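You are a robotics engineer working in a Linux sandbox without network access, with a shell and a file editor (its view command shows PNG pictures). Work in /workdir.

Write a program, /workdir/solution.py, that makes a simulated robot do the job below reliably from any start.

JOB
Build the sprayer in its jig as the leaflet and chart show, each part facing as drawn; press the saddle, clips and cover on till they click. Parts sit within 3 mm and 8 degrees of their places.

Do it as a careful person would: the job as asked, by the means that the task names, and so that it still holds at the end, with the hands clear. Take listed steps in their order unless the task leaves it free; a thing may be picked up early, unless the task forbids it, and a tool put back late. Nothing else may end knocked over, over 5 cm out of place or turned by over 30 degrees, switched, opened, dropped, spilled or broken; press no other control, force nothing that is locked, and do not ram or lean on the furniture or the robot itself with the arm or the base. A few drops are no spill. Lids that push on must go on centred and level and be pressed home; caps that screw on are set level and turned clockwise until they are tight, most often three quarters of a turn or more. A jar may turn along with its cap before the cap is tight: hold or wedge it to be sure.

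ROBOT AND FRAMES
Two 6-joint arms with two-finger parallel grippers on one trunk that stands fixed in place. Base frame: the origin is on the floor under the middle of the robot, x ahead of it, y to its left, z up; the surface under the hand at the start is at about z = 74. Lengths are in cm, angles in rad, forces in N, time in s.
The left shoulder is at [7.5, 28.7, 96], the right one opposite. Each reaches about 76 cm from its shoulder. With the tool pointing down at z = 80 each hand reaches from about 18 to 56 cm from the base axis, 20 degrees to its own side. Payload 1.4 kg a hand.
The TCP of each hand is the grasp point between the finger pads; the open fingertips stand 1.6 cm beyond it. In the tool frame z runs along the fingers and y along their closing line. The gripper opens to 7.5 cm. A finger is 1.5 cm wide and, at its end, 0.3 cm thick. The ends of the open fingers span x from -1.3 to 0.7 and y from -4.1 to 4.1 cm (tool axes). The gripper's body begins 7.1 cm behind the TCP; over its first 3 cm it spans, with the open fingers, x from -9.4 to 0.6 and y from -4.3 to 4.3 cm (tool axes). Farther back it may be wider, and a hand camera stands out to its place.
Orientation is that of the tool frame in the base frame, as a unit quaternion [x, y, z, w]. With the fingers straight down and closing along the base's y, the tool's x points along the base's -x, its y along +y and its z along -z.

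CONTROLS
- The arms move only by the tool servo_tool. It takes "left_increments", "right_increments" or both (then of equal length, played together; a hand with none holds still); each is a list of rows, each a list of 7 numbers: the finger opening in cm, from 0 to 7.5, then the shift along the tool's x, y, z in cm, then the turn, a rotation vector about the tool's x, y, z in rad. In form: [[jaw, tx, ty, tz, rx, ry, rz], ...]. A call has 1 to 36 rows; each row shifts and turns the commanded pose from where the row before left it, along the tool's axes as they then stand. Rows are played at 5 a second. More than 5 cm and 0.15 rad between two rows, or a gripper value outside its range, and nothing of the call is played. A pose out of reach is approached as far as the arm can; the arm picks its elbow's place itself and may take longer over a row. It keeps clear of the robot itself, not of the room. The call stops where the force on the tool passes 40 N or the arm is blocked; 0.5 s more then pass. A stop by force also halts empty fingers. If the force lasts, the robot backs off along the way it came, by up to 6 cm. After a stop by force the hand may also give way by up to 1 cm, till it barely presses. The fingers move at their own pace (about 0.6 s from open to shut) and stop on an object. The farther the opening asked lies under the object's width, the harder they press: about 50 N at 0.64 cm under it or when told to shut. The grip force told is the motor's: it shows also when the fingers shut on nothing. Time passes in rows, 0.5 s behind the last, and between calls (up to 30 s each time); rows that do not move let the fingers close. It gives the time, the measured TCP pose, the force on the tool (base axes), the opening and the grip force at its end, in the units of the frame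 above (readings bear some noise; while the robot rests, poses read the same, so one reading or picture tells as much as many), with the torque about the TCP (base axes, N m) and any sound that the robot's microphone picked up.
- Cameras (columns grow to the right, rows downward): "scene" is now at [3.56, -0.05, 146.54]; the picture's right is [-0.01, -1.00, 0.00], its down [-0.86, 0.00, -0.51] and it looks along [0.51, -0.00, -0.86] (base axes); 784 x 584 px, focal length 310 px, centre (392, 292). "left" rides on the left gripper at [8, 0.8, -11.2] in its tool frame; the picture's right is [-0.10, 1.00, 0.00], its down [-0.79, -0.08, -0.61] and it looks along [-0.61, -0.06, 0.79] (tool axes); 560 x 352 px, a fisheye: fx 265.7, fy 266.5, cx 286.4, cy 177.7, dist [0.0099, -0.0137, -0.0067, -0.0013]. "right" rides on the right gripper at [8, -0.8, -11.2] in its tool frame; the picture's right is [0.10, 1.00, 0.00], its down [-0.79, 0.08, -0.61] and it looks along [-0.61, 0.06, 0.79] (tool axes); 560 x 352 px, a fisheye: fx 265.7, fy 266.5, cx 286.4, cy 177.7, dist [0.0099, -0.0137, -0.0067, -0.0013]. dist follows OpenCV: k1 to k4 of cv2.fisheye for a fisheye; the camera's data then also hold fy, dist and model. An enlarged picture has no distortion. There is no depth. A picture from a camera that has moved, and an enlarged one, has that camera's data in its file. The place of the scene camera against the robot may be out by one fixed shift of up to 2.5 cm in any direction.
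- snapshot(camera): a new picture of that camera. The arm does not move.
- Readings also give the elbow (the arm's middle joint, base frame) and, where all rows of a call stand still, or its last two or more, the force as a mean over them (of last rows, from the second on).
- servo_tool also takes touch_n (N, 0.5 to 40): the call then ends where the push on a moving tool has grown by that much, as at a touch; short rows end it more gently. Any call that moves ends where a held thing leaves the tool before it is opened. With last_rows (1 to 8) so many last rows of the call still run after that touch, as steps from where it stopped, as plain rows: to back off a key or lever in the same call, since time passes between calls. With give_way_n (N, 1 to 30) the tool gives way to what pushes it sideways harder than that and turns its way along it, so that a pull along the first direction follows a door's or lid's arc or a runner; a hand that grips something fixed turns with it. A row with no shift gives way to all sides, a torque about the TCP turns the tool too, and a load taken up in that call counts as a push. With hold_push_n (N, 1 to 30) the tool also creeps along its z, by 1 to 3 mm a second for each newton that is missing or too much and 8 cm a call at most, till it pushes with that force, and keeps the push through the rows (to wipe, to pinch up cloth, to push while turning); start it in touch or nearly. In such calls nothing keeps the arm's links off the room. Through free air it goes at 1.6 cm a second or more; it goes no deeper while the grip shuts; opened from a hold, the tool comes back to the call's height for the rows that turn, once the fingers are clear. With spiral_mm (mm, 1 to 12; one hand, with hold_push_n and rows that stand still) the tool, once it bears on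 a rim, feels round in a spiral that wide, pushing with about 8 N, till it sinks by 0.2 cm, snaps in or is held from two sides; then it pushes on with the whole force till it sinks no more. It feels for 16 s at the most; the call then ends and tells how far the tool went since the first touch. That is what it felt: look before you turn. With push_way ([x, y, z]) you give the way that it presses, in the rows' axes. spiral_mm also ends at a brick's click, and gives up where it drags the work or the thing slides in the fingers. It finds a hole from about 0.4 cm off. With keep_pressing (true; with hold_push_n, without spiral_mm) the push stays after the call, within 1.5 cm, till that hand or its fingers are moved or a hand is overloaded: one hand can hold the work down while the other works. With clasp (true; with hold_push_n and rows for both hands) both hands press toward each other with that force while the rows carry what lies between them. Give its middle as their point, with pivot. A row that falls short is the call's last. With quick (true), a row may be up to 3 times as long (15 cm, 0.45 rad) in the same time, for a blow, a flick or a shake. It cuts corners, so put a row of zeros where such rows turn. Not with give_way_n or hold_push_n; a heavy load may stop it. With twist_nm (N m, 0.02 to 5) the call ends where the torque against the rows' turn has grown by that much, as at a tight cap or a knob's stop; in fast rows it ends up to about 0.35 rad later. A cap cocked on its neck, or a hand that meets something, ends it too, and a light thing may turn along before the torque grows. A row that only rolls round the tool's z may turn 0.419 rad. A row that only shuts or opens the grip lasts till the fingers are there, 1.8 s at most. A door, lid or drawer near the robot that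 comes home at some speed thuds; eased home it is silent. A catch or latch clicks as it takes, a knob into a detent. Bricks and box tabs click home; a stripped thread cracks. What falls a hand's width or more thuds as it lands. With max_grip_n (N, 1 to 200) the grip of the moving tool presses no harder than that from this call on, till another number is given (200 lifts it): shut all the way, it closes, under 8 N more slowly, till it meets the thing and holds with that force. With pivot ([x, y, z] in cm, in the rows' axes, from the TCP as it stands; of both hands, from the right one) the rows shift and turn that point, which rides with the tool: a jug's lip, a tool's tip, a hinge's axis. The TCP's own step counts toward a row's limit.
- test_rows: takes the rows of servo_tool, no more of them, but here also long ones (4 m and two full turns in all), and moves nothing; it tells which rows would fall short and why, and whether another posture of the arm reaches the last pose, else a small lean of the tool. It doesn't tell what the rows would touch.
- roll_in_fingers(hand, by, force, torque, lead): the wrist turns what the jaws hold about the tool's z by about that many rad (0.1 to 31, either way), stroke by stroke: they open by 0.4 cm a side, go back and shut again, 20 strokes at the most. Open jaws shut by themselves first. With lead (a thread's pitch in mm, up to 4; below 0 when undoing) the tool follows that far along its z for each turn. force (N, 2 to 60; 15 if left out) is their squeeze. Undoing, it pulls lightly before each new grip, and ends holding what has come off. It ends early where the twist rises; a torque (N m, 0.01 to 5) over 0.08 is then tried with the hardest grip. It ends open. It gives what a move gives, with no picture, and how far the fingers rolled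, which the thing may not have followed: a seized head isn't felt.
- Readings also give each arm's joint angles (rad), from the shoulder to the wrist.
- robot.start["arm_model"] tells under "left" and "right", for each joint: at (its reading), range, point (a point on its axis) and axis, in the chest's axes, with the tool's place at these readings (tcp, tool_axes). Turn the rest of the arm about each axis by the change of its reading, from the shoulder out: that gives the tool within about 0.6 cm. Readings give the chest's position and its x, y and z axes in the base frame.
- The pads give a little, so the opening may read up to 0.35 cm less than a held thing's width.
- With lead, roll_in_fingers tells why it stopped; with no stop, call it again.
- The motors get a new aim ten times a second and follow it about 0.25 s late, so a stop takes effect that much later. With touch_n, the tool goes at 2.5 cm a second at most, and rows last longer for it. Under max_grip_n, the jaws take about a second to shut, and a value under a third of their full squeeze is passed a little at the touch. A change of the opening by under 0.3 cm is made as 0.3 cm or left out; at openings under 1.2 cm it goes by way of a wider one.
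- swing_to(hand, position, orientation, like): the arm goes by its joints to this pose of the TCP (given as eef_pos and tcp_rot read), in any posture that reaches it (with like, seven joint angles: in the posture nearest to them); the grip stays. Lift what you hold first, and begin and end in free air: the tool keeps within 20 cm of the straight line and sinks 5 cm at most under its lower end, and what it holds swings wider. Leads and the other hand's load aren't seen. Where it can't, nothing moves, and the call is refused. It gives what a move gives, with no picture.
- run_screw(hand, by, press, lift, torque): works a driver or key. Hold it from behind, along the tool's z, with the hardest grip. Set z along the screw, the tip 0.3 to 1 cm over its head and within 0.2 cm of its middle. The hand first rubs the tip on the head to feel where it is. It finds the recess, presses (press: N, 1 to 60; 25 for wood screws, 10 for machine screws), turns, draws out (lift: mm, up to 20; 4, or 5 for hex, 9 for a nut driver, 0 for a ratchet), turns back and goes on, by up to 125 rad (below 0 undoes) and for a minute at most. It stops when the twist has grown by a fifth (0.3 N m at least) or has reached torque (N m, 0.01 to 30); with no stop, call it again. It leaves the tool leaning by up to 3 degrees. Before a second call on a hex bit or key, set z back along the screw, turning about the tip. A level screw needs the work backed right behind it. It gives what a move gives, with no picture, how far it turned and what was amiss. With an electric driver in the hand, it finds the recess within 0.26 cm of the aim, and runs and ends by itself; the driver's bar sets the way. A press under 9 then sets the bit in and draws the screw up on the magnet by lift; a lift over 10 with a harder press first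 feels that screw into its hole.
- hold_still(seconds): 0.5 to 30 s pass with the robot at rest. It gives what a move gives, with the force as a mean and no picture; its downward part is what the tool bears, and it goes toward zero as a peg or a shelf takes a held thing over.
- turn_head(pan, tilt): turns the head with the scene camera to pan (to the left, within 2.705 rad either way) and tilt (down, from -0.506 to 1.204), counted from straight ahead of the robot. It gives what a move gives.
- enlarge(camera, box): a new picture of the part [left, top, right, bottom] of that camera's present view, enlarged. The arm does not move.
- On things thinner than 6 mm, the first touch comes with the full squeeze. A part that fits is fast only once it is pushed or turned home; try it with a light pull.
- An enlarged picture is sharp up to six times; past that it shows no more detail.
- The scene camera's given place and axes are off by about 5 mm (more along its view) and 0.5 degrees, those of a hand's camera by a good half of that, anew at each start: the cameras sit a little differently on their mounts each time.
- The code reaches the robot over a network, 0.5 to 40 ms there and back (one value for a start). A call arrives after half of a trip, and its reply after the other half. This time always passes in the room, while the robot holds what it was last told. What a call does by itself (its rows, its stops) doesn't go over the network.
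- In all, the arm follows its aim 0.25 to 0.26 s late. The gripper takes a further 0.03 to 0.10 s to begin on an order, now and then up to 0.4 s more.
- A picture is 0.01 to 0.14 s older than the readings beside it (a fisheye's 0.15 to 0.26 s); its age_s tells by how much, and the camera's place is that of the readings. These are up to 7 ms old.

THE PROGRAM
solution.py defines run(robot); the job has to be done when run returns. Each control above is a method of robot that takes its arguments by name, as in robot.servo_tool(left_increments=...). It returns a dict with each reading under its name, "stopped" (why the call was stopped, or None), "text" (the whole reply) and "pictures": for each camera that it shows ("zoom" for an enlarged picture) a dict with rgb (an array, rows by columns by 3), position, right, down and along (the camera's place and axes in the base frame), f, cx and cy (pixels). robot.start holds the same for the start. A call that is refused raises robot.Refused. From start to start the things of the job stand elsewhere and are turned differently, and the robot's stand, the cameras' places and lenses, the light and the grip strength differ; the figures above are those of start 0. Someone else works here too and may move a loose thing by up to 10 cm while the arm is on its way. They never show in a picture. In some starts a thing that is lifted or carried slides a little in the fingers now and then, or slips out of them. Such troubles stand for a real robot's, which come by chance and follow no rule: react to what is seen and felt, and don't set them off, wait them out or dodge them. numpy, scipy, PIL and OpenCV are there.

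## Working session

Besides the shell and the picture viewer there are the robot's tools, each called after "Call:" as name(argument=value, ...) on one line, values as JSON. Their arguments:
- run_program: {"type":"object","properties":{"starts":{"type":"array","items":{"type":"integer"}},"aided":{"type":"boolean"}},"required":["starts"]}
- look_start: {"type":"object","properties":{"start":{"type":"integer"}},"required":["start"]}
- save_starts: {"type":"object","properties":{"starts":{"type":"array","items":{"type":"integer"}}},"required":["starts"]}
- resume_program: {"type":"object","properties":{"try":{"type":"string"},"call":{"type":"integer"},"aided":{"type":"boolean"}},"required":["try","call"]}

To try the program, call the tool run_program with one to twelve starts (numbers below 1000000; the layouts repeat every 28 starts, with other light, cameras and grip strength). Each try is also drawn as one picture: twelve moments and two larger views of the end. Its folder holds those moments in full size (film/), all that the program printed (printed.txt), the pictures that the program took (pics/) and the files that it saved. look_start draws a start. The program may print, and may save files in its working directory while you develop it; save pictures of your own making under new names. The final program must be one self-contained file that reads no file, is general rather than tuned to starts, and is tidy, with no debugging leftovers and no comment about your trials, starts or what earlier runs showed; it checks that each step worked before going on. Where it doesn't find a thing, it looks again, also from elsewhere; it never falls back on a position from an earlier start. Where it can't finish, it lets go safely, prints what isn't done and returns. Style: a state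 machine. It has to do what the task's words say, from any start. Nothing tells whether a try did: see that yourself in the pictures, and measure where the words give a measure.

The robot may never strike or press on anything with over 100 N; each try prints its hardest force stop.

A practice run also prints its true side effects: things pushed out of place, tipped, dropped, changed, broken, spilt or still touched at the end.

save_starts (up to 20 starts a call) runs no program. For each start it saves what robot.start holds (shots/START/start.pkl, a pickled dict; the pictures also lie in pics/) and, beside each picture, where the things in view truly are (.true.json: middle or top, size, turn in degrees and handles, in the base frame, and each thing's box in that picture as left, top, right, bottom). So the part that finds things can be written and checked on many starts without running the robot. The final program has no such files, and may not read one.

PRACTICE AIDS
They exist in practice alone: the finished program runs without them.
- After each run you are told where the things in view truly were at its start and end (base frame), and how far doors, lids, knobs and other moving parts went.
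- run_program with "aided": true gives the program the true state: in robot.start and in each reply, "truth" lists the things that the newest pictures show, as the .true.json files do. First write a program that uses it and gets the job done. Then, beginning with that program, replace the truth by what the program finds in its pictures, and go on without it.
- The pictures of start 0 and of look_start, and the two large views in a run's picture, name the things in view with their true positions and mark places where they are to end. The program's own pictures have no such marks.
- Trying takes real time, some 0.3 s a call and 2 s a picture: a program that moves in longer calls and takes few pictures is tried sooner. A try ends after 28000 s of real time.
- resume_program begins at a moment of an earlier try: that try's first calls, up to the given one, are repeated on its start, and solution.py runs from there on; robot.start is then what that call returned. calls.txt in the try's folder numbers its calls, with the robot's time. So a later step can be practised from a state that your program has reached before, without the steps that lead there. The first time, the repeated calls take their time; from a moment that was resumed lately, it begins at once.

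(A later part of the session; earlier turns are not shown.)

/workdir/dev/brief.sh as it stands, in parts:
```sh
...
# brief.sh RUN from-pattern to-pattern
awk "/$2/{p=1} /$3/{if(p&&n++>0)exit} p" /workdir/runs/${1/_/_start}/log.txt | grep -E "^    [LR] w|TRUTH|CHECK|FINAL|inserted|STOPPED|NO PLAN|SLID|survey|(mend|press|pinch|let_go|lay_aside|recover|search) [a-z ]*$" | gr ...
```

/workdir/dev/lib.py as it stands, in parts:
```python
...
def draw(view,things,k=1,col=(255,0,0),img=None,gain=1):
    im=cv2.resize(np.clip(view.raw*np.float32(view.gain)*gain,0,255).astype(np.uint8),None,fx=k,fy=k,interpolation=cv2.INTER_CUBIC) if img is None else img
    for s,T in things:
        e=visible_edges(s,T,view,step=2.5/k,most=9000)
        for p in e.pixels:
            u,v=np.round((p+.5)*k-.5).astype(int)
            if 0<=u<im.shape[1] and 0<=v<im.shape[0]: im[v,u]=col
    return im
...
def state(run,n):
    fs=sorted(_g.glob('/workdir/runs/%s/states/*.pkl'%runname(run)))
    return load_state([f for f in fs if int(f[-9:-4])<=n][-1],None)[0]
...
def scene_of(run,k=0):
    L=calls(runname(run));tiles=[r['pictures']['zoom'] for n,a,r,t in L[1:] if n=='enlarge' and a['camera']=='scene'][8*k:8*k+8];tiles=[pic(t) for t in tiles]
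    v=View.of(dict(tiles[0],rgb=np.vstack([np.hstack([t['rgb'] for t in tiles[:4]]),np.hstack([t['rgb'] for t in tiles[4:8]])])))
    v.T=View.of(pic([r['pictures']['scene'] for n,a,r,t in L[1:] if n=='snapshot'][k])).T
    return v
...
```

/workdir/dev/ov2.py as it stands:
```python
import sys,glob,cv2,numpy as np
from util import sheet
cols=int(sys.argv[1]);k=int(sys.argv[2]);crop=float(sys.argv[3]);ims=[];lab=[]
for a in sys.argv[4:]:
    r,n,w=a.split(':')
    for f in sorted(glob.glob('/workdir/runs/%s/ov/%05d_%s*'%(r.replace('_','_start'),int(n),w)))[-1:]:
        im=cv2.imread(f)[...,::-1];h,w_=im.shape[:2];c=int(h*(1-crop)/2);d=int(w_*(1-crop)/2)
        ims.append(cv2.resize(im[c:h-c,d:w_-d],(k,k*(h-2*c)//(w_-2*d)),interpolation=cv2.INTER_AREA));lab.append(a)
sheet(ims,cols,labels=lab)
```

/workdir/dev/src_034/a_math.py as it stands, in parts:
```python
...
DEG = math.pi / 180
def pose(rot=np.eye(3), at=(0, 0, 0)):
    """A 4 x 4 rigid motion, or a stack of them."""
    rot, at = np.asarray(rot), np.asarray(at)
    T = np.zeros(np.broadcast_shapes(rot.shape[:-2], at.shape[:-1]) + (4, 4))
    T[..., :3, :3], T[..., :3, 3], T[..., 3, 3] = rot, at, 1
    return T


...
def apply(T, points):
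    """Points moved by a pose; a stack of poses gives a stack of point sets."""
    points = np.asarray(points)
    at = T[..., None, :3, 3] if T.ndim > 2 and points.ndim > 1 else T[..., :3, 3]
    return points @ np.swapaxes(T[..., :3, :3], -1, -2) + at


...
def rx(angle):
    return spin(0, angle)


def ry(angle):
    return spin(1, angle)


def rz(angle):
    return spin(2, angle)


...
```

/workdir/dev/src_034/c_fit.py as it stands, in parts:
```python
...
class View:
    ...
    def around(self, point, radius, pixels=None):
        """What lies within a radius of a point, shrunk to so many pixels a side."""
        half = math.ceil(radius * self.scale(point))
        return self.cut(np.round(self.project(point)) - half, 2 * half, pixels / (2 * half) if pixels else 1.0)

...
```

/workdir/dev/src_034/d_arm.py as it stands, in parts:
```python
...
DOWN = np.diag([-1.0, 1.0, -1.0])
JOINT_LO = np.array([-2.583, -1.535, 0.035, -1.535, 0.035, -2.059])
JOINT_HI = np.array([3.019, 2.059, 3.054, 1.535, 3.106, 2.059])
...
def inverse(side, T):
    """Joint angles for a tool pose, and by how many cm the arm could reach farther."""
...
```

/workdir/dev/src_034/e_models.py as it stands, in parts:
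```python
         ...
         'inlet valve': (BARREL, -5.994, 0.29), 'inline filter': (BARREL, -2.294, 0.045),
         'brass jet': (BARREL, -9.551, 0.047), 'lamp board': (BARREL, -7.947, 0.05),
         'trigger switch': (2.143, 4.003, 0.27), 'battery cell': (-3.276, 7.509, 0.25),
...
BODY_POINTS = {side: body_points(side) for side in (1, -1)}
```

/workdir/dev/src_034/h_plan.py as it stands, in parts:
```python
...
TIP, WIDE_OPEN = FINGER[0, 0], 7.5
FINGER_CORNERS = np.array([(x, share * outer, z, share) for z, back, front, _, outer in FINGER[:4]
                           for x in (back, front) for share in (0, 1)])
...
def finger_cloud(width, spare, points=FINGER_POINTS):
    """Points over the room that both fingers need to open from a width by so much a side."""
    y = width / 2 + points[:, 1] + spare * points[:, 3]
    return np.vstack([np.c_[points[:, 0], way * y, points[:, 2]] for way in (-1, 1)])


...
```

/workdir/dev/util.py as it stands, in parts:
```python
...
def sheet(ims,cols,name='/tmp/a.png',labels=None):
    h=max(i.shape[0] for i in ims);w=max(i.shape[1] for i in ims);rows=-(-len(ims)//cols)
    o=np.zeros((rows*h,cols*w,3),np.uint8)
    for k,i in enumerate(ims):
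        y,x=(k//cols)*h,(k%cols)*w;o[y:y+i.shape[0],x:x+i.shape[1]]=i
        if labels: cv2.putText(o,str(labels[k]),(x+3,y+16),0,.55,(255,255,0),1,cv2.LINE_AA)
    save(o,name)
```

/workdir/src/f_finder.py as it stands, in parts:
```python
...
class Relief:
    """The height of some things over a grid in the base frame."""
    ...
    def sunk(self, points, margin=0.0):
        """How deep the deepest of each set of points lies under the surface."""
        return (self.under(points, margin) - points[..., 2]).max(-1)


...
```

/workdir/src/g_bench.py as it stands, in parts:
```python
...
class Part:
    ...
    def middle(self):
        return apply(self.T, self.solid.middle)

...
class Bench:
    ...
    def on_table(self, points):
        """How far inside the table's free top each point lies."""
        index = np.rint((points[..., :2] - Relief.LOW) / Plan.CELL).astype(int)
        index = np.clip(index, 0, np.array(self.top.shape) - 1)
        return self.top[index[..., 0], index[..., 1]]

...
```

```bash
cd /workdir/runs; sed -n '/battery cell/,$p' 035_start20/log.txt | grep -v "^    [0-9]* base\|scan" | head -90 | cut -c1-170 | sed -E 's/ real=[0-9]+//' | tail -62; echo ======; sed -n '5,$p' 035_start23/log.txt | grep -v "^    [0-9]* base\|scan" | sed -E 's/ real=[0-9]+//' | cut -c1-170 | tail -62
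```

```text
    survey: jig [62.61 4.34] boards [1, -1] missing []
99 t=167 choose motor saddle
99 t=167 plan lower shell
    L w1.5 c7.7 [69.89 25.08 77.21] t55 az2 r0 sl6.5 -> [61.47 5.37 78.87] t52 az-2 r0 sl8.2 seat
99 t=167 approach lower shell
    101 sight 0.56 [0.11 0.01 -0.06] [-0.10 -0.20 -0.10]  s0.0%
    104 sight 0.54 [0.007 0.089 -0.002] [0.20 0.00 0.10]  s0.0%
    reach [-0.09 0.04 -0.12] [0.20 -0.40 0.60] open 1.80
112 t=195 grasp lower shell
    gap 1.40 1.51 F [2.40 0.00 0.50]
    115 held 0.87 [-0.020 0.012 0.062] [0.50 -0.10 0.10] n351 s0.0%
115 t=199 carry lower shell
116 t=203 align lower shell
    117 held 0.82 [-0.002 0.001 -0.003] [-0.00 -0.00 -0.10] n355 s0.0%
    align [0.50 -0.11 -2.68] [-0.31 -0.90 0.39]
    123 held 0.74 [0.011 -0.000 -0.016] [-0.10 0.00 -0.00] n349 s0.0%
    align [0.09 0.01 0.21] [-0.06 -0.13 0.15]
124 t=211 insert lower shell
      step [-0.04 0.02 2.01] [2.90 -1.90 -0.20]
      step [-0.11 0.02 1.57] [-4.80 3.00 0.60]
      step [-0.00 0.01 1.41] [0.70 0.40 0.60]
      step [-0.06 0.04 0.16] [0.20 -0.10 -0.20]
      step [-0.07 0.04 0.14] [1.10 0.10 0.00]
      step [-0.07 0.04 0.14] [0.20 0.10 1.10]
    133 held 0.75 [-0.012 -0.005 0.014] [-0.10 0.00 -0.00] n342 s0.0%
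    inserted rise 0.00 [-0.07 0.04 0.15]
133 t=222 release lower shell
    released 2.30 [0.009 0.030 0.001]
137 t=228 check lower shell
    140 placed0 0.81 [-0.030 0.054 0.011] [-0.20 -0.10 0.40] n1103 s-0.2%
    CHECK lower shell 0.05 0.47
140 t=233 accept lower shell
140 t=233 choose lower shell
140 t=233 plan water pump
    L w2.6 c9.8 [40.95 2.47 76.17] t0 az-134 r0 sl5.3 -> [45.00 6.70 76.17] t0 az-0 r0 sl5.6 table
140 t=233 approach water pump
    142 sight 0.65 [0.11 0.06 -0.14] [0.20 0.60 0.00]  s0.3%
    144 sight 0.65 [0.080 -0.023 0.011] [0.20 1.50 0.10]  s0.0%
    reach [0.09 -0.06 0.11] [3.50 -1.60 -0.10] open 1.80
155 t=252 grasp water pump
    gap 2.56 2.60 F [1.90 -1.40 -0.20]
    158 held 0.85 [-0.088 -0.004 -0.044] [-0.10 0.00 0.10] n234 s0.1%
158 t=257 carry water pump
159 t=261 put_down water pump
    160 held 0.86 [0.001 -0.004 0.010] [0.10 0.10 0.10] n242 s0.1%
    down [-0.076 0.073 0.039 0.005 0.001 -0.002] [-0.20 0.50 0.20]
162 t=264 release water pump
    released 3.44 [0.028 -0.020 0.039]
166 t=270 relocate water pump
    167 sight 0.73 [-0.10 -0.02 -0.09] [1.00 0.20 0.10]  s0.2%
167 t=270 choose water pump
167 t=270 plan water pump
    L w3.5 c6.0 [42.57 5.90 76.10] t45 az1 r1 sl21.0 -> [66.30 6.36 79.03] t45 az-2 r0 sl1.9 seat
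167 t=270 approach water pump
    169 sight 0.55 [0.28 0.15 0.15] [-0.20 2.10 1.10]  s-0.0%
    171 sight 0.41 [0.015 0.062 -0.009] [0.40 -0.20 1.10]  s0.1%
    reach [-0.035 0.002 0.004] [-0.90 0.50 0.00] open 1.80
176 t=282 grasp water pump
    gap 3.42 3.50 F [-0.60 0.40 0.40]
    179 held 0.39 [-0.041 -0.041 0.040] [0.50 -0.20 -0.50] n207 s0.3%
179 t=286 carry water pump
180 t=290 align water pump
======
    R w3.4 c18.9 [69.43 -4.04 76.65] t51 az22 r0 sl1.0 -> [37.03 -5.26 76.73] t51 az52 r0 sl29.3 table ROUGH
125 t=232 approach inline filter
    127 sight 0.18 [0.40 -0.14 0.07] [-0.00 -0.20 -0.60]  s0.1%
127 t=238 look_again inline filter
    129 sight 0.53 [-0.005 -0.038 0.015] [0.000 0.000 -0.000]  s0.4%
129 t=242 plan inline filter
    R w3.4 c20.8 [69.43 -4.08 76.66] t51 az22 r0 sl1.0 -> [37.03 -5.26 76.73] t51 az52 r0 sl29.3 table ROUGH
129 t=242 approach inline filter
    131 sight 0.21 [0.36 -0.09 0.04] [-0.00 -0.20 -0.50]  s0.1%
    133 sight 0.07 [0.09 0.09 0.09] [0.00 0.00 -0.10]  s-0.1%
133 t=250 look_again inline filter
    135 sight 0.53 [-0.34 0.10 -0.03] [0.00 0.10 0.40]  s0.4%
135 t=255 plan inline filter
    R w3.5 c22.8 [69.45 -4.06 76.68] t51 az22 r0 sl1.0 -> [37.03 -5.26 76.73] t51 az52 r0 sl29.3 table ROUGH
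135 t=255 approach inline filter
    137 sight 0.20 [0.34 -0.11 -0.04] [-0.00 -0.10 -0.30]  s0.2%
    139 sight 0.06 [0.09 0.08 0.10] [0.00 0.20 -0.20]  s-0.1%
139 t=263 look_again inline filter
    141 sight 0.52 [-0.35 0.06 0.01] [0.00 0.10 0.40]  s0.5%
141 t=268 plan inline filter
    R w3.5 c24.9 [69.44 -4.12 76.50] t51 az22 r0 sl1.0 -> [37.03 -5.26 76.58] t51 az52 r0 sl29.3 table ROUGH
141 t=268 approach inline filter
    143 sight 0.19 [0.29 -0.07 -0.07] [-0.00 -0.10 -0.40]  s0.2%
    145 sight 0.04 [0.06 0.21 0.09] [0.00 0.20 -0.10]  s0.1%
145 t=276 look_again inline filter
    147 sight 0.52 [-0.31 0.08 0.03] [0.00 0.10 0.40]  s0.8%
147 t=282 plan inline filter
    R w3.5 c26.9 [69.42 -4.10 76.61] t51 az22 r0 sl1.0 -> [37.03 -5.26 76.73] t51 az52 r0 sl29.3 table ROUGH
147 t=282 approach inline filter
    149 sight 0.20 [0.43 -0.07 0.10] [-0.00 -0.20 -0.40]  s0.1%
    151 sight 0.07 [0.006 0.064 0.020] [0.00 0.20 -0.10]  s0.0%
151 t=290 look_again inline filter
    153 sight 0.53 [-0.39 0.11 -0.05] [0.00 0.20 0.50]  s0.4%
153 t=295 plan inline filter
    R w3.5 c28.9 [69.46 -4.06 76.67] t51 az22 r0 sl1.0 -> [37.03 -5.26 76.73] t51 az52 r0 sl29.3 table ROUGH
153 t=295 approach inline filter
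    155 sight 0.21 [0.31 -0.18 -0.06] [-0.00 -0.10 -0.40]  s0.2%
    157 sight 0.04 [0.09 0.15 0.13] [0.00 0.10 -0.10]  s-0.1%
157 t=303 look_again inline filter
    159 sight 0.48 [-0.31 0.13 0.05] [0.00 0.10 0.30]  s0.5%
159 t=308 plan inline filter
    R w3.5 c30.9 [69.46 -4.11 76.65] t51 az22 r0 sl1.0 -> [37.03 -5.26 76.73] t51 az52 r0 sl29.3 table ROUGH
159 t=308 approach inline filter
    161 sight 0.20 [0.35 -0.07 0.05] [-0.00 -0.20 -0.30]  s0.1%
    163 sight 0.06 [0.02 0.15 0.05] [0.00 0.20 -0.10]  s0.0%
163 t=316 look_again inline filter
    165 sight 0.50 [-0.46 0.07 -0.11] [0.00 0.20 0.40]  s0.9%
165 t=321 plan inline filter
    R w3.4 c33.0 [69.34 -4.11 76.60] t51 az22 r0 sl1.1 -> [37.03 -5.26 76.73] t51 az52 r0 sl29.3 table ROUGH
165 t=321 approach inline filter
    167 sight 0.21 [0.42 -0.13 -0.01] [-0.00 -0.10 -0.50]  s0.2%
    169 sight 0.07 [0.08 0.23 0.15] [0.00 0.10 -0.10]  s-0.2%
169 t=329 look_again inline filter
    171 sight 0.47 [-0.31 0.17 0.07] [0.00 0.00 0.30]  s0.5%
171 t=334 plan inline filter
    R w3.5 c35.0 [69.45 -4.07 76.50] t51 az22 r0 sl1.0 -> [37.03 -5.26 76.58] t51 az52 r0 sl29.3 table ROUGH
171 t=334 approach inline filter
    173 sight 0.18 [0.41 -0.11 0.09] [-0.00 -0.20 -0.40]  s0.1%
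173 t=340 look_again inline filter
    175 sight 0.52 [-0.045 -0.000 -0.020] [0.00 0.10 0.10]  s0.6%
175 t=345 plan inline filter
175 t=345 finish inline filter
```

```bash
cd /workdir/runs; tail -48 035_start20/log.txt | grep -v "^    [0-9]* base\|scan" | sed -E 's/ real=[0-9]+//' | cut -c1-130; echo =====;  grep -n "" 035_start23/log.txt | sed -n '/inline filter/,$p' | head -32 | cut -c1-150 | sed -E 's/ real=[0-9]+//'
```

```text
572 t=833 choose lamp board
572 t=833 plan trigger switch
    L w2.8 c4.9 [45.35 -11.23 76.96] t40 az-11 r18 sl8.0 -> [64.17 8.38 79.77] t38 az-2 r0 sl1.9 seat
572 t=833 approach trigger switch
    575 sight 0.66 [0.17 0.05 0.02] [0.20 -1.90 0.50]  s0.0%
    577 sight 0.70 [-0.005 -0.078 -0.007] [-0.00 -1.00 -0.10]  s0.0%
    reach [-0.052 -0.012 0.032] [0.10 -0.60 0.30] open 0.80
584 t=856 grasp trigger switch
    gap 2.70 2.80 F [-0.20 0.10 1.30]
    587 held 0.85 [-0.12 -0.00 -0.02] [0.10 -1.00 -0.10] n133 s0.2%
587 t=859 carry trigger switch
588 t=863 align trigger switch
    589 held 0.66 [0.004 0.007 0.001] [-0.20 0.30 0.20] n120 s0.3%
    align [-0.08 -0.04 -1.96] [0.72 1.28 -0.98]
    593 held 0.79 [-0.013 -0.003 0.006] [0.10 -0.50 -0.20] n122 s0.3%
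    align [0.21 -0.11 -0.05] [0.31 -0.38 -0.05]
    599 held 0.74 [-0.007 0.006 0.012] [-0.10 0.10 -0.00] n128 s0.4%
    align [-0.01 0.00 0.14] [0.63 0.09 -0.25]
599 t=872 insert trigger switch
      step [0.06 0.04 0.57] [-1.90 0.50 0.10]
      step [0.056 0.012 0.050] [5.30 -1.70 -0.90]
    602 held 0.88 [0.049 -0.006 -0.053] [0.10 0.70 0.10] n89 s-0.0%
    inserted rise 0.00 [0.013 0.019 0.087]
602 t=875 release trigger switch
    released 3.60 [-0.023 -0.003 -0.087]
606 t=882 check trigger switch
    611 placed0 0.87 [0.11 -0.00 -0.07] [-0.40 -6.50 -0.10] n267 s-1.3%
    CHECK trigger switch 0.13 6.52
    614 placed0 0.81 [0.11 0.00 -0.07] [-0.50 -6.20 -0.30] n376 s-1.2%
    CHECK trigger switch 0.13 6.20
614 t=895 accept trigger switch
614 t=895 choose trigger switch
614 t=895 plan battery cell
    NO PLAN
614 t=895 search battery cell
    TRAVEL MISS [0.77 0.98 -0.27]
    survey: jig [62.61 4.34] boards [1, -1] missing []
625 t=903 choose battery cell
625 t=903 plan battery cell
    NO PLAN
625 t=903 finish battery cell
=====
26:75 t=142 plan inline filter
27:    R w3.8 c7.0 [67.91 -5.23 76.13] t51 az30 r0 sl2.7 -> [36.87 -5.13 76.13] t51 az45 r0 sl29.7 table ROUGH
28:75 t=142 approach inline filter
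29:    77 sight 0.29 [0.29 -0.01 0.04] [-0.10 -0.10 0.50]  s0.1%
30:    80 sight 0.18 [-0.03 0.11 0.01] [0.00 0.00 0.10]  s0.1%
31:    reach [-0.032 -0.028 -0.038] [0.40 -0.10 -0.50] open 1.80
32:86 t=158 grasp inline filter
33:    gap 0.00 3.80 F [-0.30 -1.20 0.30]
34:87 t=161 let_go inline filter
35:90 t=165 relocate inline filter
36:    91 sight -0.08 [0.60 -0.32 0.33] [0.00 0.10 11.60]  s-0.1%
37:91 t=165 choose inline filter
38:91 t=165 search inline filter
39:    survey: jig [54.66 -7.08] boards [1, -1] missing []
40:101 t=171 choose inline filter
41:101 t=171 plan inline filter
42:    R w3.5 c10.6 [69.38 -4.19 76.58] t51 az23 r0 sl1.1 -> [37.03 -5.26 76.58] t51 az53 r0 sl29.3 table ROUGH
43:101 t=171 approach inline filter
44:    103 sight 0.19 [0.32 -0.01 -0.13] [0.00 0.10 -0.00]  s0.3%
45:    105 sight 0.02 [0.19 0.06 0.16] [-0.00 -0.10 -0.50]  s-0.0%
46:105 t=189 look_again inline filter
47:    107 sight 0.53 [-0.02 0.28 0.18] [-0.00 -0.10 0.70]  s-0.3%
48:107 t=193 plan inline filter
49:    R w3.4 c13.1 [69.69 -3.92 76.77] t51 az23 r0 sl0.7 -> [37.03 -5.26 76.73] t51 az52 r0 sl29.3 table ROUGH
50:107 t=193 approach inline filter
51:    109 sight 0.19 [0.18 -0.25 -0.06] [-0.00 -0.10 -1.00]  s0.1%
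52:    111 sight 0.07 [-0.015 0.068 0.008] [0.00 0.20 -0.10]  s0.0%
53:111 t=201 look_again inline filter
54:    113 sight 0.53 [-0.43 0.08 -0.05] [0.00 0.20 0.40]  s0.4%
55:113 t=206 plan inline filter
56:    R w3.5 c14.8 [69.44 -4.09 76.67] t51 az22 r0 sl1.0 -> [37.03 -5.26 76.73] t51 az52 r0 sl29.3 table ROUGH
57:113 t=206 approach inline filter
```

```bash
cd /workdir/dev; python3 ov2.py 3 400 1 035_23:131:sight 035_23:133:sight 035_23:135:sight
```

```text
(no output)
```

View /tmp/a.png

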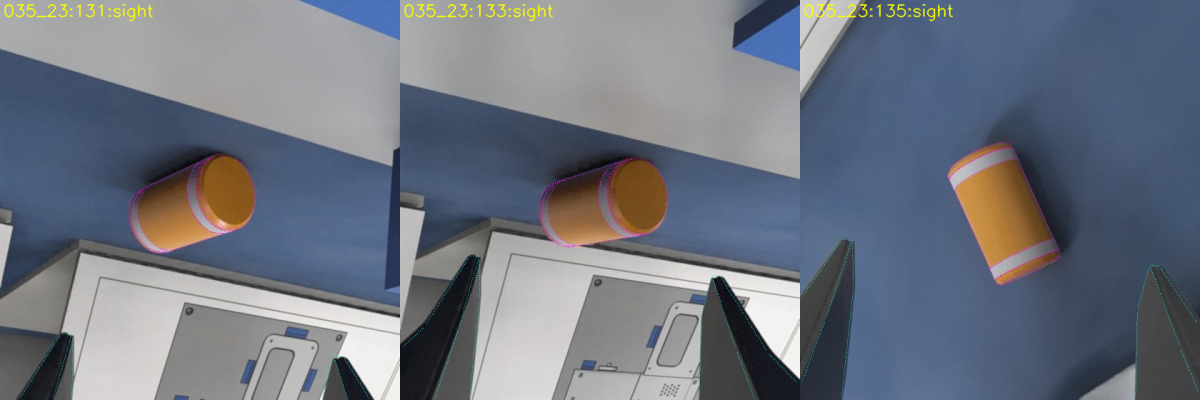

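```bash
cd /workdir/runs; grep -n "" 035_start27/log.txt | sed -n '/plan brass jet/,$p' | grep -v ":    [0-9]* base\|scan\|  step" | cut -d: -f2- | cut -c1-130 | sed -E 's/ real=[0-9]+//; s/ brass jet//' | head -120
```

```text
51 t=86 plan
    L w2.3 c5.4 [65.72 5.21 76.06] t45 az-45 r0 sl1.8 -> [34.49 5.45 76.06] t45 az-105 r0 sl20.4 table ROUGH
51 t=86 approach
    53 sight 0.27 [0.016 -0.050 0.053] [0.40 -0.90 2.60]  s-0.1%
    faced 12.76
    55 sight -0.08 [-0.05 -0.15 0.04] [-0.10 0.30 -1.40]  s-0.0%
55 t=122 look_again
    57 sight 0.40 [-0.09 -0.11 -0.21] [-0.40 0.80 -2.50]  s0.4%
    faced 23.83
57 t=126 plan
    L w2.3 c7.1 [65.09 3.96 75.87] t48 az0 r0 sl2.7 -> [33.27 5.38 76.02] t48 az-60 r0 sl31.0 table ROUGH
57 t=126 approach
    59 sight 0.42 [0.63 0.01 0.13] [0.70 -1.50 3.00]  s0.4%
    faced 17.60
    61 sight 0.38 [0.014 0.025 0.017] [-0.00 0.00 0.30]  s-0.1%
    faced 15.61
    reach [0.20 -0.24 1.06] [-3.20 0.30 4.70] open 1.80
68 t=146 let_go
71 t=150 relocate
    72 sight 0.36 [0.017 0.040 0.051] [0.30 -0.50 -0.50]  s-0.1%
    faced 13.66
72 t=150 choose
72 t=150 plan
    L w2.2 c7.5 [66.39 5.26 76.58] t51 az-53 r0 sl2.2 -> [33.43 5.49 76.58] t51 az-68 r0 sl30.9 table ROUGH
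72 t=150 approach
    TRAVEL MISS [-0.28 0.26 -1.03]
    75 sight 0.32 [-0.40 -0.20 -0.04] [-0.20 0.40 -0.30]  s-0.0%
    faced 0.00
    77 sight -0.20 [0.000 0.000 -0.000] [-0.000 0.000 -0.000]  s0.0%
77 t=160 look_again
    79 sight 0.38 [-0.25 0.05 -0.15] [-0.80 1.70 -2.70]  s1.1%
    faced 22.01
79 t=164 plan
    L w2.4 c7.9 [65.41 4.70 76.06] t45 az-30 r0 sl2.8 -> [34.51 5.44 76.21] t45 az-105 r0 sl20.4 table ROUGH
79 t=164 approach
    81 sight 0.39 [0.41 -0.04 0.15] [0.50 -1.00 3.20]  s0.0%
    faced 16.52
    83 sight 0.42 [-0.03 -0.09 0.01] [0.10 -0.10 -0.10]  s0.0%
    faced 13.28
    reach [0.048 -0.029 -0.051] [1.00 0.00 -0.20] open 1.80
92 t=183 grasp
    gap 0.00 2.40 F [-1.60 0.30 0.20]
93 t=185 let_go
96 t=189 relocate
    97 sight -0.10 [1.01 0.06 0.49] [0.20 -0.40 -1.00]  s-0.2%
97 t=189 choose
97 t=189 search
    survey: jig [50.70 5.32] boards [1, -1] missing []
107 t=197 choose
107 t=197 plan
    L w2.1 c6.2 [67.47 3.98 76.13] t51 az-8 r0 sl2.2 -> [33.37 5.46 76.13] t51 az-68 r0 sl30.9 table ROUGH
107 t=197 approach
    109 sight 0.00 [-0.23 0.03 -0.08] [0.00 -0.90 0.60]  s-0.1%
109 t=214 look_again
    111 sight 0.40 [0.02 -0.35 -0.38] [4.40 -88.80 -6.80]  s0.3%
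    faced 16.53
111 t=218 plan
    L w1.6 c19.2 [68.18 3.61 75.97] t50 az-17 r4 sl1.6 -> [44.59 -10.29 76.32] t53 az-60 r0 sl13.7 table
111 t=218 approach
    113 sight 0.16 [0.43 -0.00 0.41] [-2.40 1.00 0.10]  s-0.4%
113 t=225 look_again
    115 sight 0.40 [0.018 -0.009 -0.015] [-0.40 0.30 0.00]  s0.3%
    faced 17.84
115 t=230 plan
    L w1.6 c21.3 [68.21 3.61 75.96] t50 az-18 r3 sl1.5 -> [44.59 -10.29 76.32] t53 az-60 r0 sl13.7 table
115 t=230 approach
    117 sight 0.16 [0.35 -0.04 0.36] [-2.10 1.10 0.10]  s-0.3%
117 t=236 look_again
    119 sight 0.38 [-0.04 0.09 0.06] [0.80 -0.10 -0.00]  s-0.0%
    faced 19.57
119 t=240 plan
    L w1.6 c23.1 [68.31 3.63 75.89] t50 az-17 r4 sl1.4 -> [44.53 -10.53 76.20] t53 az-45 r0 sl14.0 table
119 t=240 approach
    121 sight 0.14 [0.43 -0.07 0.38] [-2.70 1.10 0.10]  s-0.3%
121 t=247 look_again
    123 sight 0.39 [0.043 -0.045 -0.054] [-0.60 -0.00 0.00]  s1.1%
    faced 18.97
123 t=251 plan
    L w1.6 c25.3 [68.21 3.65 75.96] t50 az-17 r4 sl1.6 -> [44.59 -10.29 76.32] t53 az-60 r0 sl13.7 table
123 t=251 approach
    125 sight 0.16 [0.41 -0.05 0.38] [-2.30 1.00 0.10]  s-0.4%
125 t=258 look_again
    127 sight 0.38 [-0.016 -0.068 -0.012] [-0.10 0.30 0.00]  s0.8%
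    faced 20.11
127 t=262 plan
    L w1.6 c27.4 [68.20 3.58 75.95] t50 az-18 r3 sl1.5 -> [44.59 -10.29 76.32] t53 az-60 r0 sl13.7 table
127 t=262 approach
    129 sight 0.19 [0.41 0.00 0.44] [-2.50 0.90 0.10]  s-0.5%
    faced 6.08
    131 sight 0.19 [-0.15 0.13 -0.01] [-0.20 0.60 0.00]  s-1.4%
    faced 7.28
    reach [-0.006 -0.036 0.031] [-3.20 1.00 0.00] open 1.80
135 t=275 grasp
    gap 1.45 1.60 F [0.50 0.10 1.20]
    138 held 0.30 [-0.16 -0.02 -0.11] [0.00 -0.10 -0.00] n79 s0.7%
138 t=279 carry
139 t=283 put_down
    140 held 0.36 [-0.20 -0.02 -0.07] [0.00 -0.40 -0.00] n77 s1.0%
    down [0.07 0.12 -0.12 0.00 0.00 0.00] [-1.80 0.40 0.30]
142 t=286 release
    released 2.46 [0.15 -0.14 0.19]
146 t=292 relocate
    147 sight 0.21 [0.16 -0.05 0.14] [-2.90 -1.20 -0.00]  s-0.1%
    faced 8.53
147 t=292 choose
147 t=292 plan trigger switch
    L w0.6 c6.8 [50.35 2.98 77.23] t15 az-73 r0 sl2.9 -> [34.00 6.05 76.23] t15 az-90 r0 sl17.8 table
147 t=292 approach trigger switch
    149 sight 0.79 [-0.25 -0.11 -0.05] [-0.40 0.30 0.30]  s1.2%
    152 sight 0.69 [0.041 -0.035 0.022] [-0.60 0.20 -0.10]  s-0.3%
    reach [-0.15 0.00 -0.08] [1.30 -0.10 -1.30] open 1.80
160 t=311 grasp trigger switch
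    gap 0.57 0.62 F [1.70 -1.00 0.20]
    163 held 0.82 [0.10 -0.03 0.16] [-0.00 0.30 0.60] n83 s0.8%
163 t=315 carry trigger switch
164 t=318 put_down trigger switch
    165 held 0.59 [-0.004 0.004 0.003] [0.00 -0.00 -0.10] n84 s0.8%
    down [0.22 -0.18 -0.01 -0.01 -0.01 -0.00] [-0.90 -0.10 3.60]
167 t=321 release trigger switch
    released 1.36 [-0.053 0.051 0.033]
```

```bash
cd /workdir/runs; tail -32 035_start27/log.txt | grep -v "^    [0-9]* base\|scan\|  step" | cut -c1-130 | sed -E 's/ real=[0-9]+//; s/ brass jet//'; cd ../dev;  python3 ov2.py 4 320 1 035_27:53:sight 035_27:55:sight 035_27:57:sight 035_27:83:sight 035_27:109:sight 035_27:111:sight 035_27:113:sight 035_27:131:sight
```

```text
    released 3.79 [0.04 -0.11 -0.06]
435 t=694 check inline filter
    440 placed0 0.74 [0.075 -0.042 -0.009] [0.20 -0.00 0.10] n639 s0.8%
    CHECK inline filter 0.09 0.25
440 t=700 accept inline filter
440 t=700 choose inline filter
440 t=700 plan
    R w1.6 c6.1 [45.53 -11.98 76.32] t34 az120 r0 sl5.3 -> [56.23 -5.59 79.27] t52 az88 r0 sl4.5 seat
440 t=700 approach
    443 sight 0.46 [-0.45 0.45 -0.44] [-157.90 -41.80 -1.30]  s0.8%
    faced 1.49
443 t=711 plan
    R w1.6 c12.1 [44.20 -10.20 76.06] t40 az-56 r4 sl10.9 -> [33.00 -34.24 76.64] t38 az90 r0 sl18.3 table
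443 t=711 approach
    445 sight 0.03 [0.29 -0.38 0.34] [-1.00 1.00 0.30]  s-0.6%
445 t=717 look_again
    447 sight 0.43 [0.29 -0.21 0.34] [-0.90 -7.20 -1.60]  s-0.5%
    faced 6.50
447 t=723 plan
    R w1.6 c12.6 [44.39 -10.47 76.27] t30 az-44 r10 sl11.5 -> [32.69 -31.84 76.53] t53 az-75 r0 sl27.5 table
447 t=723 approach
    449 sight 0.47 [0.08 0.03 -0.19] [-9.30 -7.60 -2.40]  s-0.7%
    faced 5.85
449 t=727 plan
    R w1.6 c13.6 [45.39 -11.72 76.06] t33 az116 r11 sl5.3 -> [32.69 -31.84 76.53] t53 az-75 r0 sl27.5 table
449 t=727 approach
    451 sight 0.33 [-0.31 -0.00 -0.04] [0.80 12.80 0.80]  s0.1%
    faced -3.75
451 t=735 plan
451 t=735 finish
```

View /tmp/a.png

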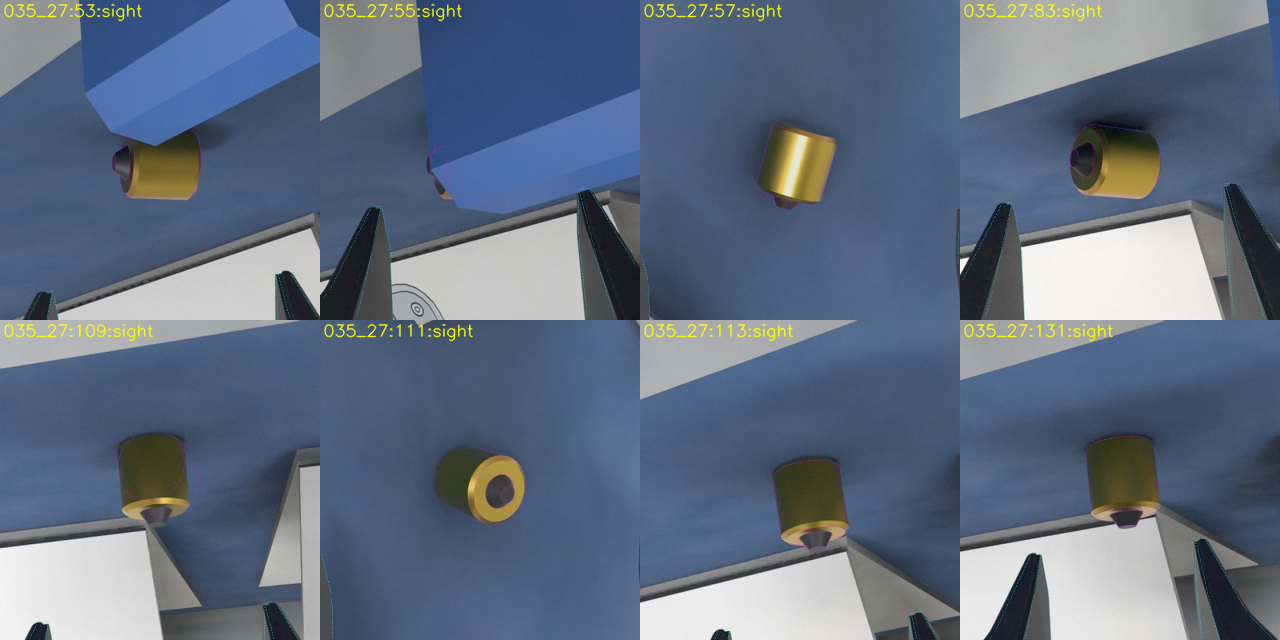

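```bash
cd /workdir/runs; sed -n 5,22p 035_start20/log.txt | cut -c1-140; cd ../dev; cat > t_72.py <<'E'
from lib import *
import glob
j=state('035_start20',51);b=j.bench;v=scene_of('035_start20',0);v.T=b.jig@b.scene_camera
p=b.parts[8];print(p.T,b.jig[:3,3],b.on_table(p.middle()))
c=v.around(p.middle(),11,320)
ims=[draw(c,[(p.solid,p.T)],gain=1.3)]
for n in (140,147,443,445,447,449,451):
    ims.append(cv2.resize(cv2.imread(glob.glob('/workdir/runs/035_start27/ov/%05d_*'%n)[0])[100:460,100:460,::-1],(320,320)))
sheet(ims,4)
E
python3 t_72.py
```

```text
    calibration [0.06 -0.01 -0.01 -0.10 0.07 0.09 -0.28 -0.07 0.40 -0.00 -0.00 -0.00] [-0.05 -0.00 0.01 -0.00 0.01 -0.02 0.08 -0.25 0.53 0.0
40 t=70 real=79 survey 
    survey: jig [62.61 4.34] boards [1, -1] missing []
50 t=75 real=178 choose 
50 t=75 real=191 plan battery cell
    NO PLAN
50 t=75 real=195 search battery cell
    survey: jig [62.61 4.34] boards [1, -1] missing []
59 t=75 real=222 choose battery cell
59 t=75 real=224 plan battery cell
    NO PLAN
59 t=75 real=225 choose battery cell
59 t=75 real=228 plan motor saddle
    L w3.2 c3.8 [59.37 8.58 77.13] t39 az-75 r0 sl2.7 -> [47.65 28.40 76.94] t39 az-75 r0 sl14.0 table ROUGH
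59 t=75 real=229 approach motor saddle
    61 sight 0.47 [0.12 0.13 0.18] [-0.20 -0.30 -0.10]  s-0.2%
    64 sight 0.44 [-0.006 0.011 -0.010] [-0.20 0.10 -0.00]  s0.0%
    reach [-0.014 -0.067 0.034] [0.90 -1.00 0.30] open 1.80
[[-0.818 -0.574  0.047 76.598]
 [ 0.554 -0.806 -0.21  -8.923]
 [ 0.158 -0.146  0.977 74.884]
 [ 0.     0.     0.     1.   ]] [62.613  4.339 75.   ] 8.404
```

View /tmp/a.png

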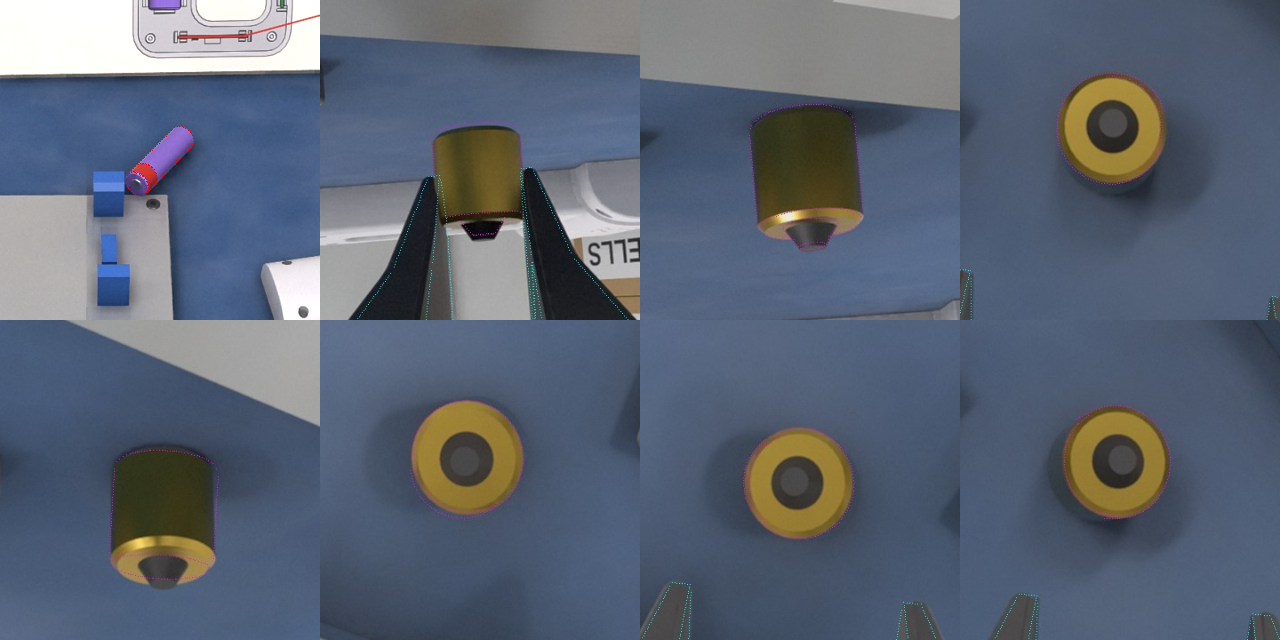

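```bash
cd /workdir/dev; cat ../src/d_arm.py; cat > t_72.py <<'E'
from lib import *
rel=Relief()
side=-1
tilt,roll,yaw=(a.ravel()*DEG for a in np.meshgrid(np.arange(30,81,2),np.arange(-20,21,10),np.arange(-180,180,10)))
rots=ry(-tilt)@rx(roll)@rz(yaw)@DOWN
for z,gap in ((74.5,.45),(75,.45),(76,.45),(75,3.)):
  for r in np.arange(66,78,1.):
    tools=pose(rots,np.array([7.5+r,-28.7,z])-TIP*rots[:,:,2])
    q,sl=inverse(side,tools);mg=np.minimum(q-JOINT_LO,JOINT_HI-q).min(1)
    ok=(sl>.2)&(mg>.05)&(rel.sunk(apply(tools,BODY_POINTS[side]))<-.4)&(rel.sunk(apply(tools,finger_cloud(gap,0,FINGER_CORNERS)))<0)
    if ok.any():
        k=np.flatnonzero(ok);b=k[sl[k].argmax()]
        last=(r,ok.sum(),sl[b].round(1),[round(a[b]/DEG) for a in (tilt,roll,yaw)],sorted(set((yaw[k]/DEG).round().astype(int).tolist())))
        if r>68: print(z,gap,last[:4],last[4][:1],last[4][-1:],len(last[4]))
E
python3 t_72.py
```

```text
# ---------------------------------------------------------------- arm kinematics

SIDES = {'left': 1, 'right': -1}
DOWN = np.diag([-1.0, 1.0, -1.0])
JOINT_LO = np.array([-2.583, -1.535, 0.035, -1.535, 0.035, -2.059])
JOINT_HI = np.array([3.019, 2.059, 3.054, 1.535, 3.106, 2.059])
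UPPER_ARM, FOREARM, CRANK = 26.4, math.hypot(24.5, 6), math.atan2(6, 24.5)
LEAST_BEND = 0.12
WRIST_TO_TCP = np.array([-4.4, 0, -16.63])


def shoulder(side):
    return np.array([6, 30 * side, 96.0])


def chain(side, q):
    """The tool's pose, and a point on and the direction of each joint's axis."""
    q = np.asarray(q)
    rot = rz(-side * q[..., 0])
    points = [shoulder(side) + 0 * rot[..., 0], shoulder(side) + 2 * rot[..., 0]]
    axes = [-side * rot[..., 2]] + [rot[..., 1]] * 3
    for angle, link in ((q[..., 1], (0, 0, UPPER_ARM)), (q[..., 2] - np.pi / 2, (24.5, 0, 6)),
                        (q[..., 3] - np.pi / 2, (0, 0, -7.4))):
        rot = rot @ ry(angle)
        points.append(points[-1] + rot @ link)
    axes.append(side * rot[..., 0])
    rot = rot @ rx(side * (q[..., 4] - np.pi / 2)) @ rz(side * q[..., 5])
    T = pose(rot @ DOWN, points[-1] + rot @ WRIST_TO_TCP)
    return T, np.stack(points + points[-1:], -2), np.stack(axes + [side * rot[..., 2]], -2)


def forward(side, q):
    return chain(side, q)[0]


def jacobian(side, q, point):
    """The twist about a point that each joint gives the tool."""
    _, points, axes = chain(side, q)
    return np.r_[np.cross(axes, point - points).T, axes.T]


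def inverse(side, T):
    """Joint angles for a tool pose, and by how many cm the arm could reach farther."""
    rot = T[..., :3, :3] @ DOWN
    x, y, z = np.moveaxis(T[..., :3, 3] - rot @ WRIST_TO_TCP - shoulder(side), -1, 0)
    heading = np.arctan2(y, x)
    local = rz(-heading) @ rot
    pitch = np.arctan2(local[..., 0, 2], local[..., 2, 2])
    out, up = np.hypot(x, y) - 2 + 7.4 * np.sin(pitch), z + 7.4 * np.cos(pitch)
    span = np.hypot(out, up)
    bend = np.arccos(np.clip((span ** 2 - UPPER_ARM ** 2 - FOREARM ** 2) / (2 * UPPER_ARM * FOREARM),
                             -1, math.cos(LEAST_BEND)))
    lean = np.arctan2(out, up) - np.arctan2(FOREARM * np.sin(bend), UPPER_ARM + FOREARM * np.cos(bend))
    q = np.stack([-side * heading, lean, bend + CRANK, pitch + np.pi - lean - bend - CRANK,
                  np.pi / 2 - side * np.arcsin(np.clip(local[..., 1, 2], -1, 1)),
                  side * np.arctan2(local[..., 1, 0], local[..., 1, 1])], -1)
    return q, UPPER_ARM + FOREARM - span


def sag(side, q):
    """By how much the links hang under the motors' angles; it is the shoulder that gives under the arm's weight."""
    lever = np.linalg.norm((apply(forward(side, q), (-3, 0, -12)) - shoulder(side))[..., :2], axis=-1)
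    return np.multiply.outer(lever - 40, (0, 2.3e-4, 0, 0, 0, 0))


def reachable(side, T):
    q, slack = inverse(side, T)
    return (slack > 0.8) & (np.minimum(q - JOINT_LO, JOINT_HI - q).min(-1) > 0.035)
74.5 0.45 (np.float64(69.0), np.int64(243), np.float64(5.2), [62, -10, -90]) [-110] [110] 13
74.5 0.45 (np.float64(70.0), np.int64(177), np.float64(4.3), [62, -10, -90]) [-110] [110] 10
74.5 0.45 (np.float64(71.0), np.int64(123), np.float64(3.3), [62, -10, -90]) [-110] [110] 9
74.5 0.45 (np.float64(72.0), np.int64(77), np.float64(2.3), [62, -10, -90]) [-110] [110] 8
74.5 0.45 (np.float64(73.0), np.int64(33), np.float64(1.3), [62, -10, -90]) [-110] [110] 8
74.5 0.45 (np.float64(74.0), np.int64(2), np.float64(0.3), [62, -10, -90]) [-90] [90] 2
75 0.45 (np.float64(69.0), np.int64(572), np.float64(5.6), [64, -10, -90]) [-110] [110] 23
75 0.45 (np.float64(70.0), np.int64(420), np.float64(4.6), [64, -10, -90]) [-110] [110] 22
75 0.45 (np.float64(71.0), np.int64(293), np.float64(3.6), [64, -10, -90]) [-110] [110] 16
75 0.45 (np.float64(72.0), np.int64(183), np.float64(2.6), [64, -10, -90]) [-110] [110] 14
75 0.45 (np.float64(73.0), np.int64(94), np.float64(1.7), [64, -10, -90]) [-110] [110] 12
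75 0.45 (np.float64(74.0), np.int64(19), np.float64(0.7), [64, -10, -90]) [-100] [100] 9
76 0.45 (np.float64(69.0), np.int64(829), np.float64(6.3), [70, -10, -90]) [-110] [120] 24
76 0.45 (np.float64(70.0), np.int64(652), np.float64(5.3), [70, -10, -90]) [-110] [110] 23
76 0.45 (np.float64(71.0), np.int64(478), np.float64(4.3), [70, -10, -90]) [-110] [110] 19
76 0.45 (np.float64(72.0), np.int64(335), np.float64(3.4), [70, -10, -90]) [-110] [110] 16
76 0.45 (np.float64(73.0), np.int64(210), np.float64(2.4), [70, -10, -90]) [-110] [110] 13
76 0.45 (np.float64(74.0), np.int64(107), np.float64(1.4), [70, -10, -90]) [-110] [110] 11
76 0.45 (np.float64(75.0), np.int64(15), np.float64(0.4), [70, -10, -90]) [-100] [100] 7
75 3.0 (np.float64(69.0), np.int64(24), np.float64(1.6), [54, 10, 30]) [-30] [40] 8
75 3.0 (np.float64(70.0), np.int64(6), np.float64(0.6), [54, 10, 30]) [-20] [30] 5
```

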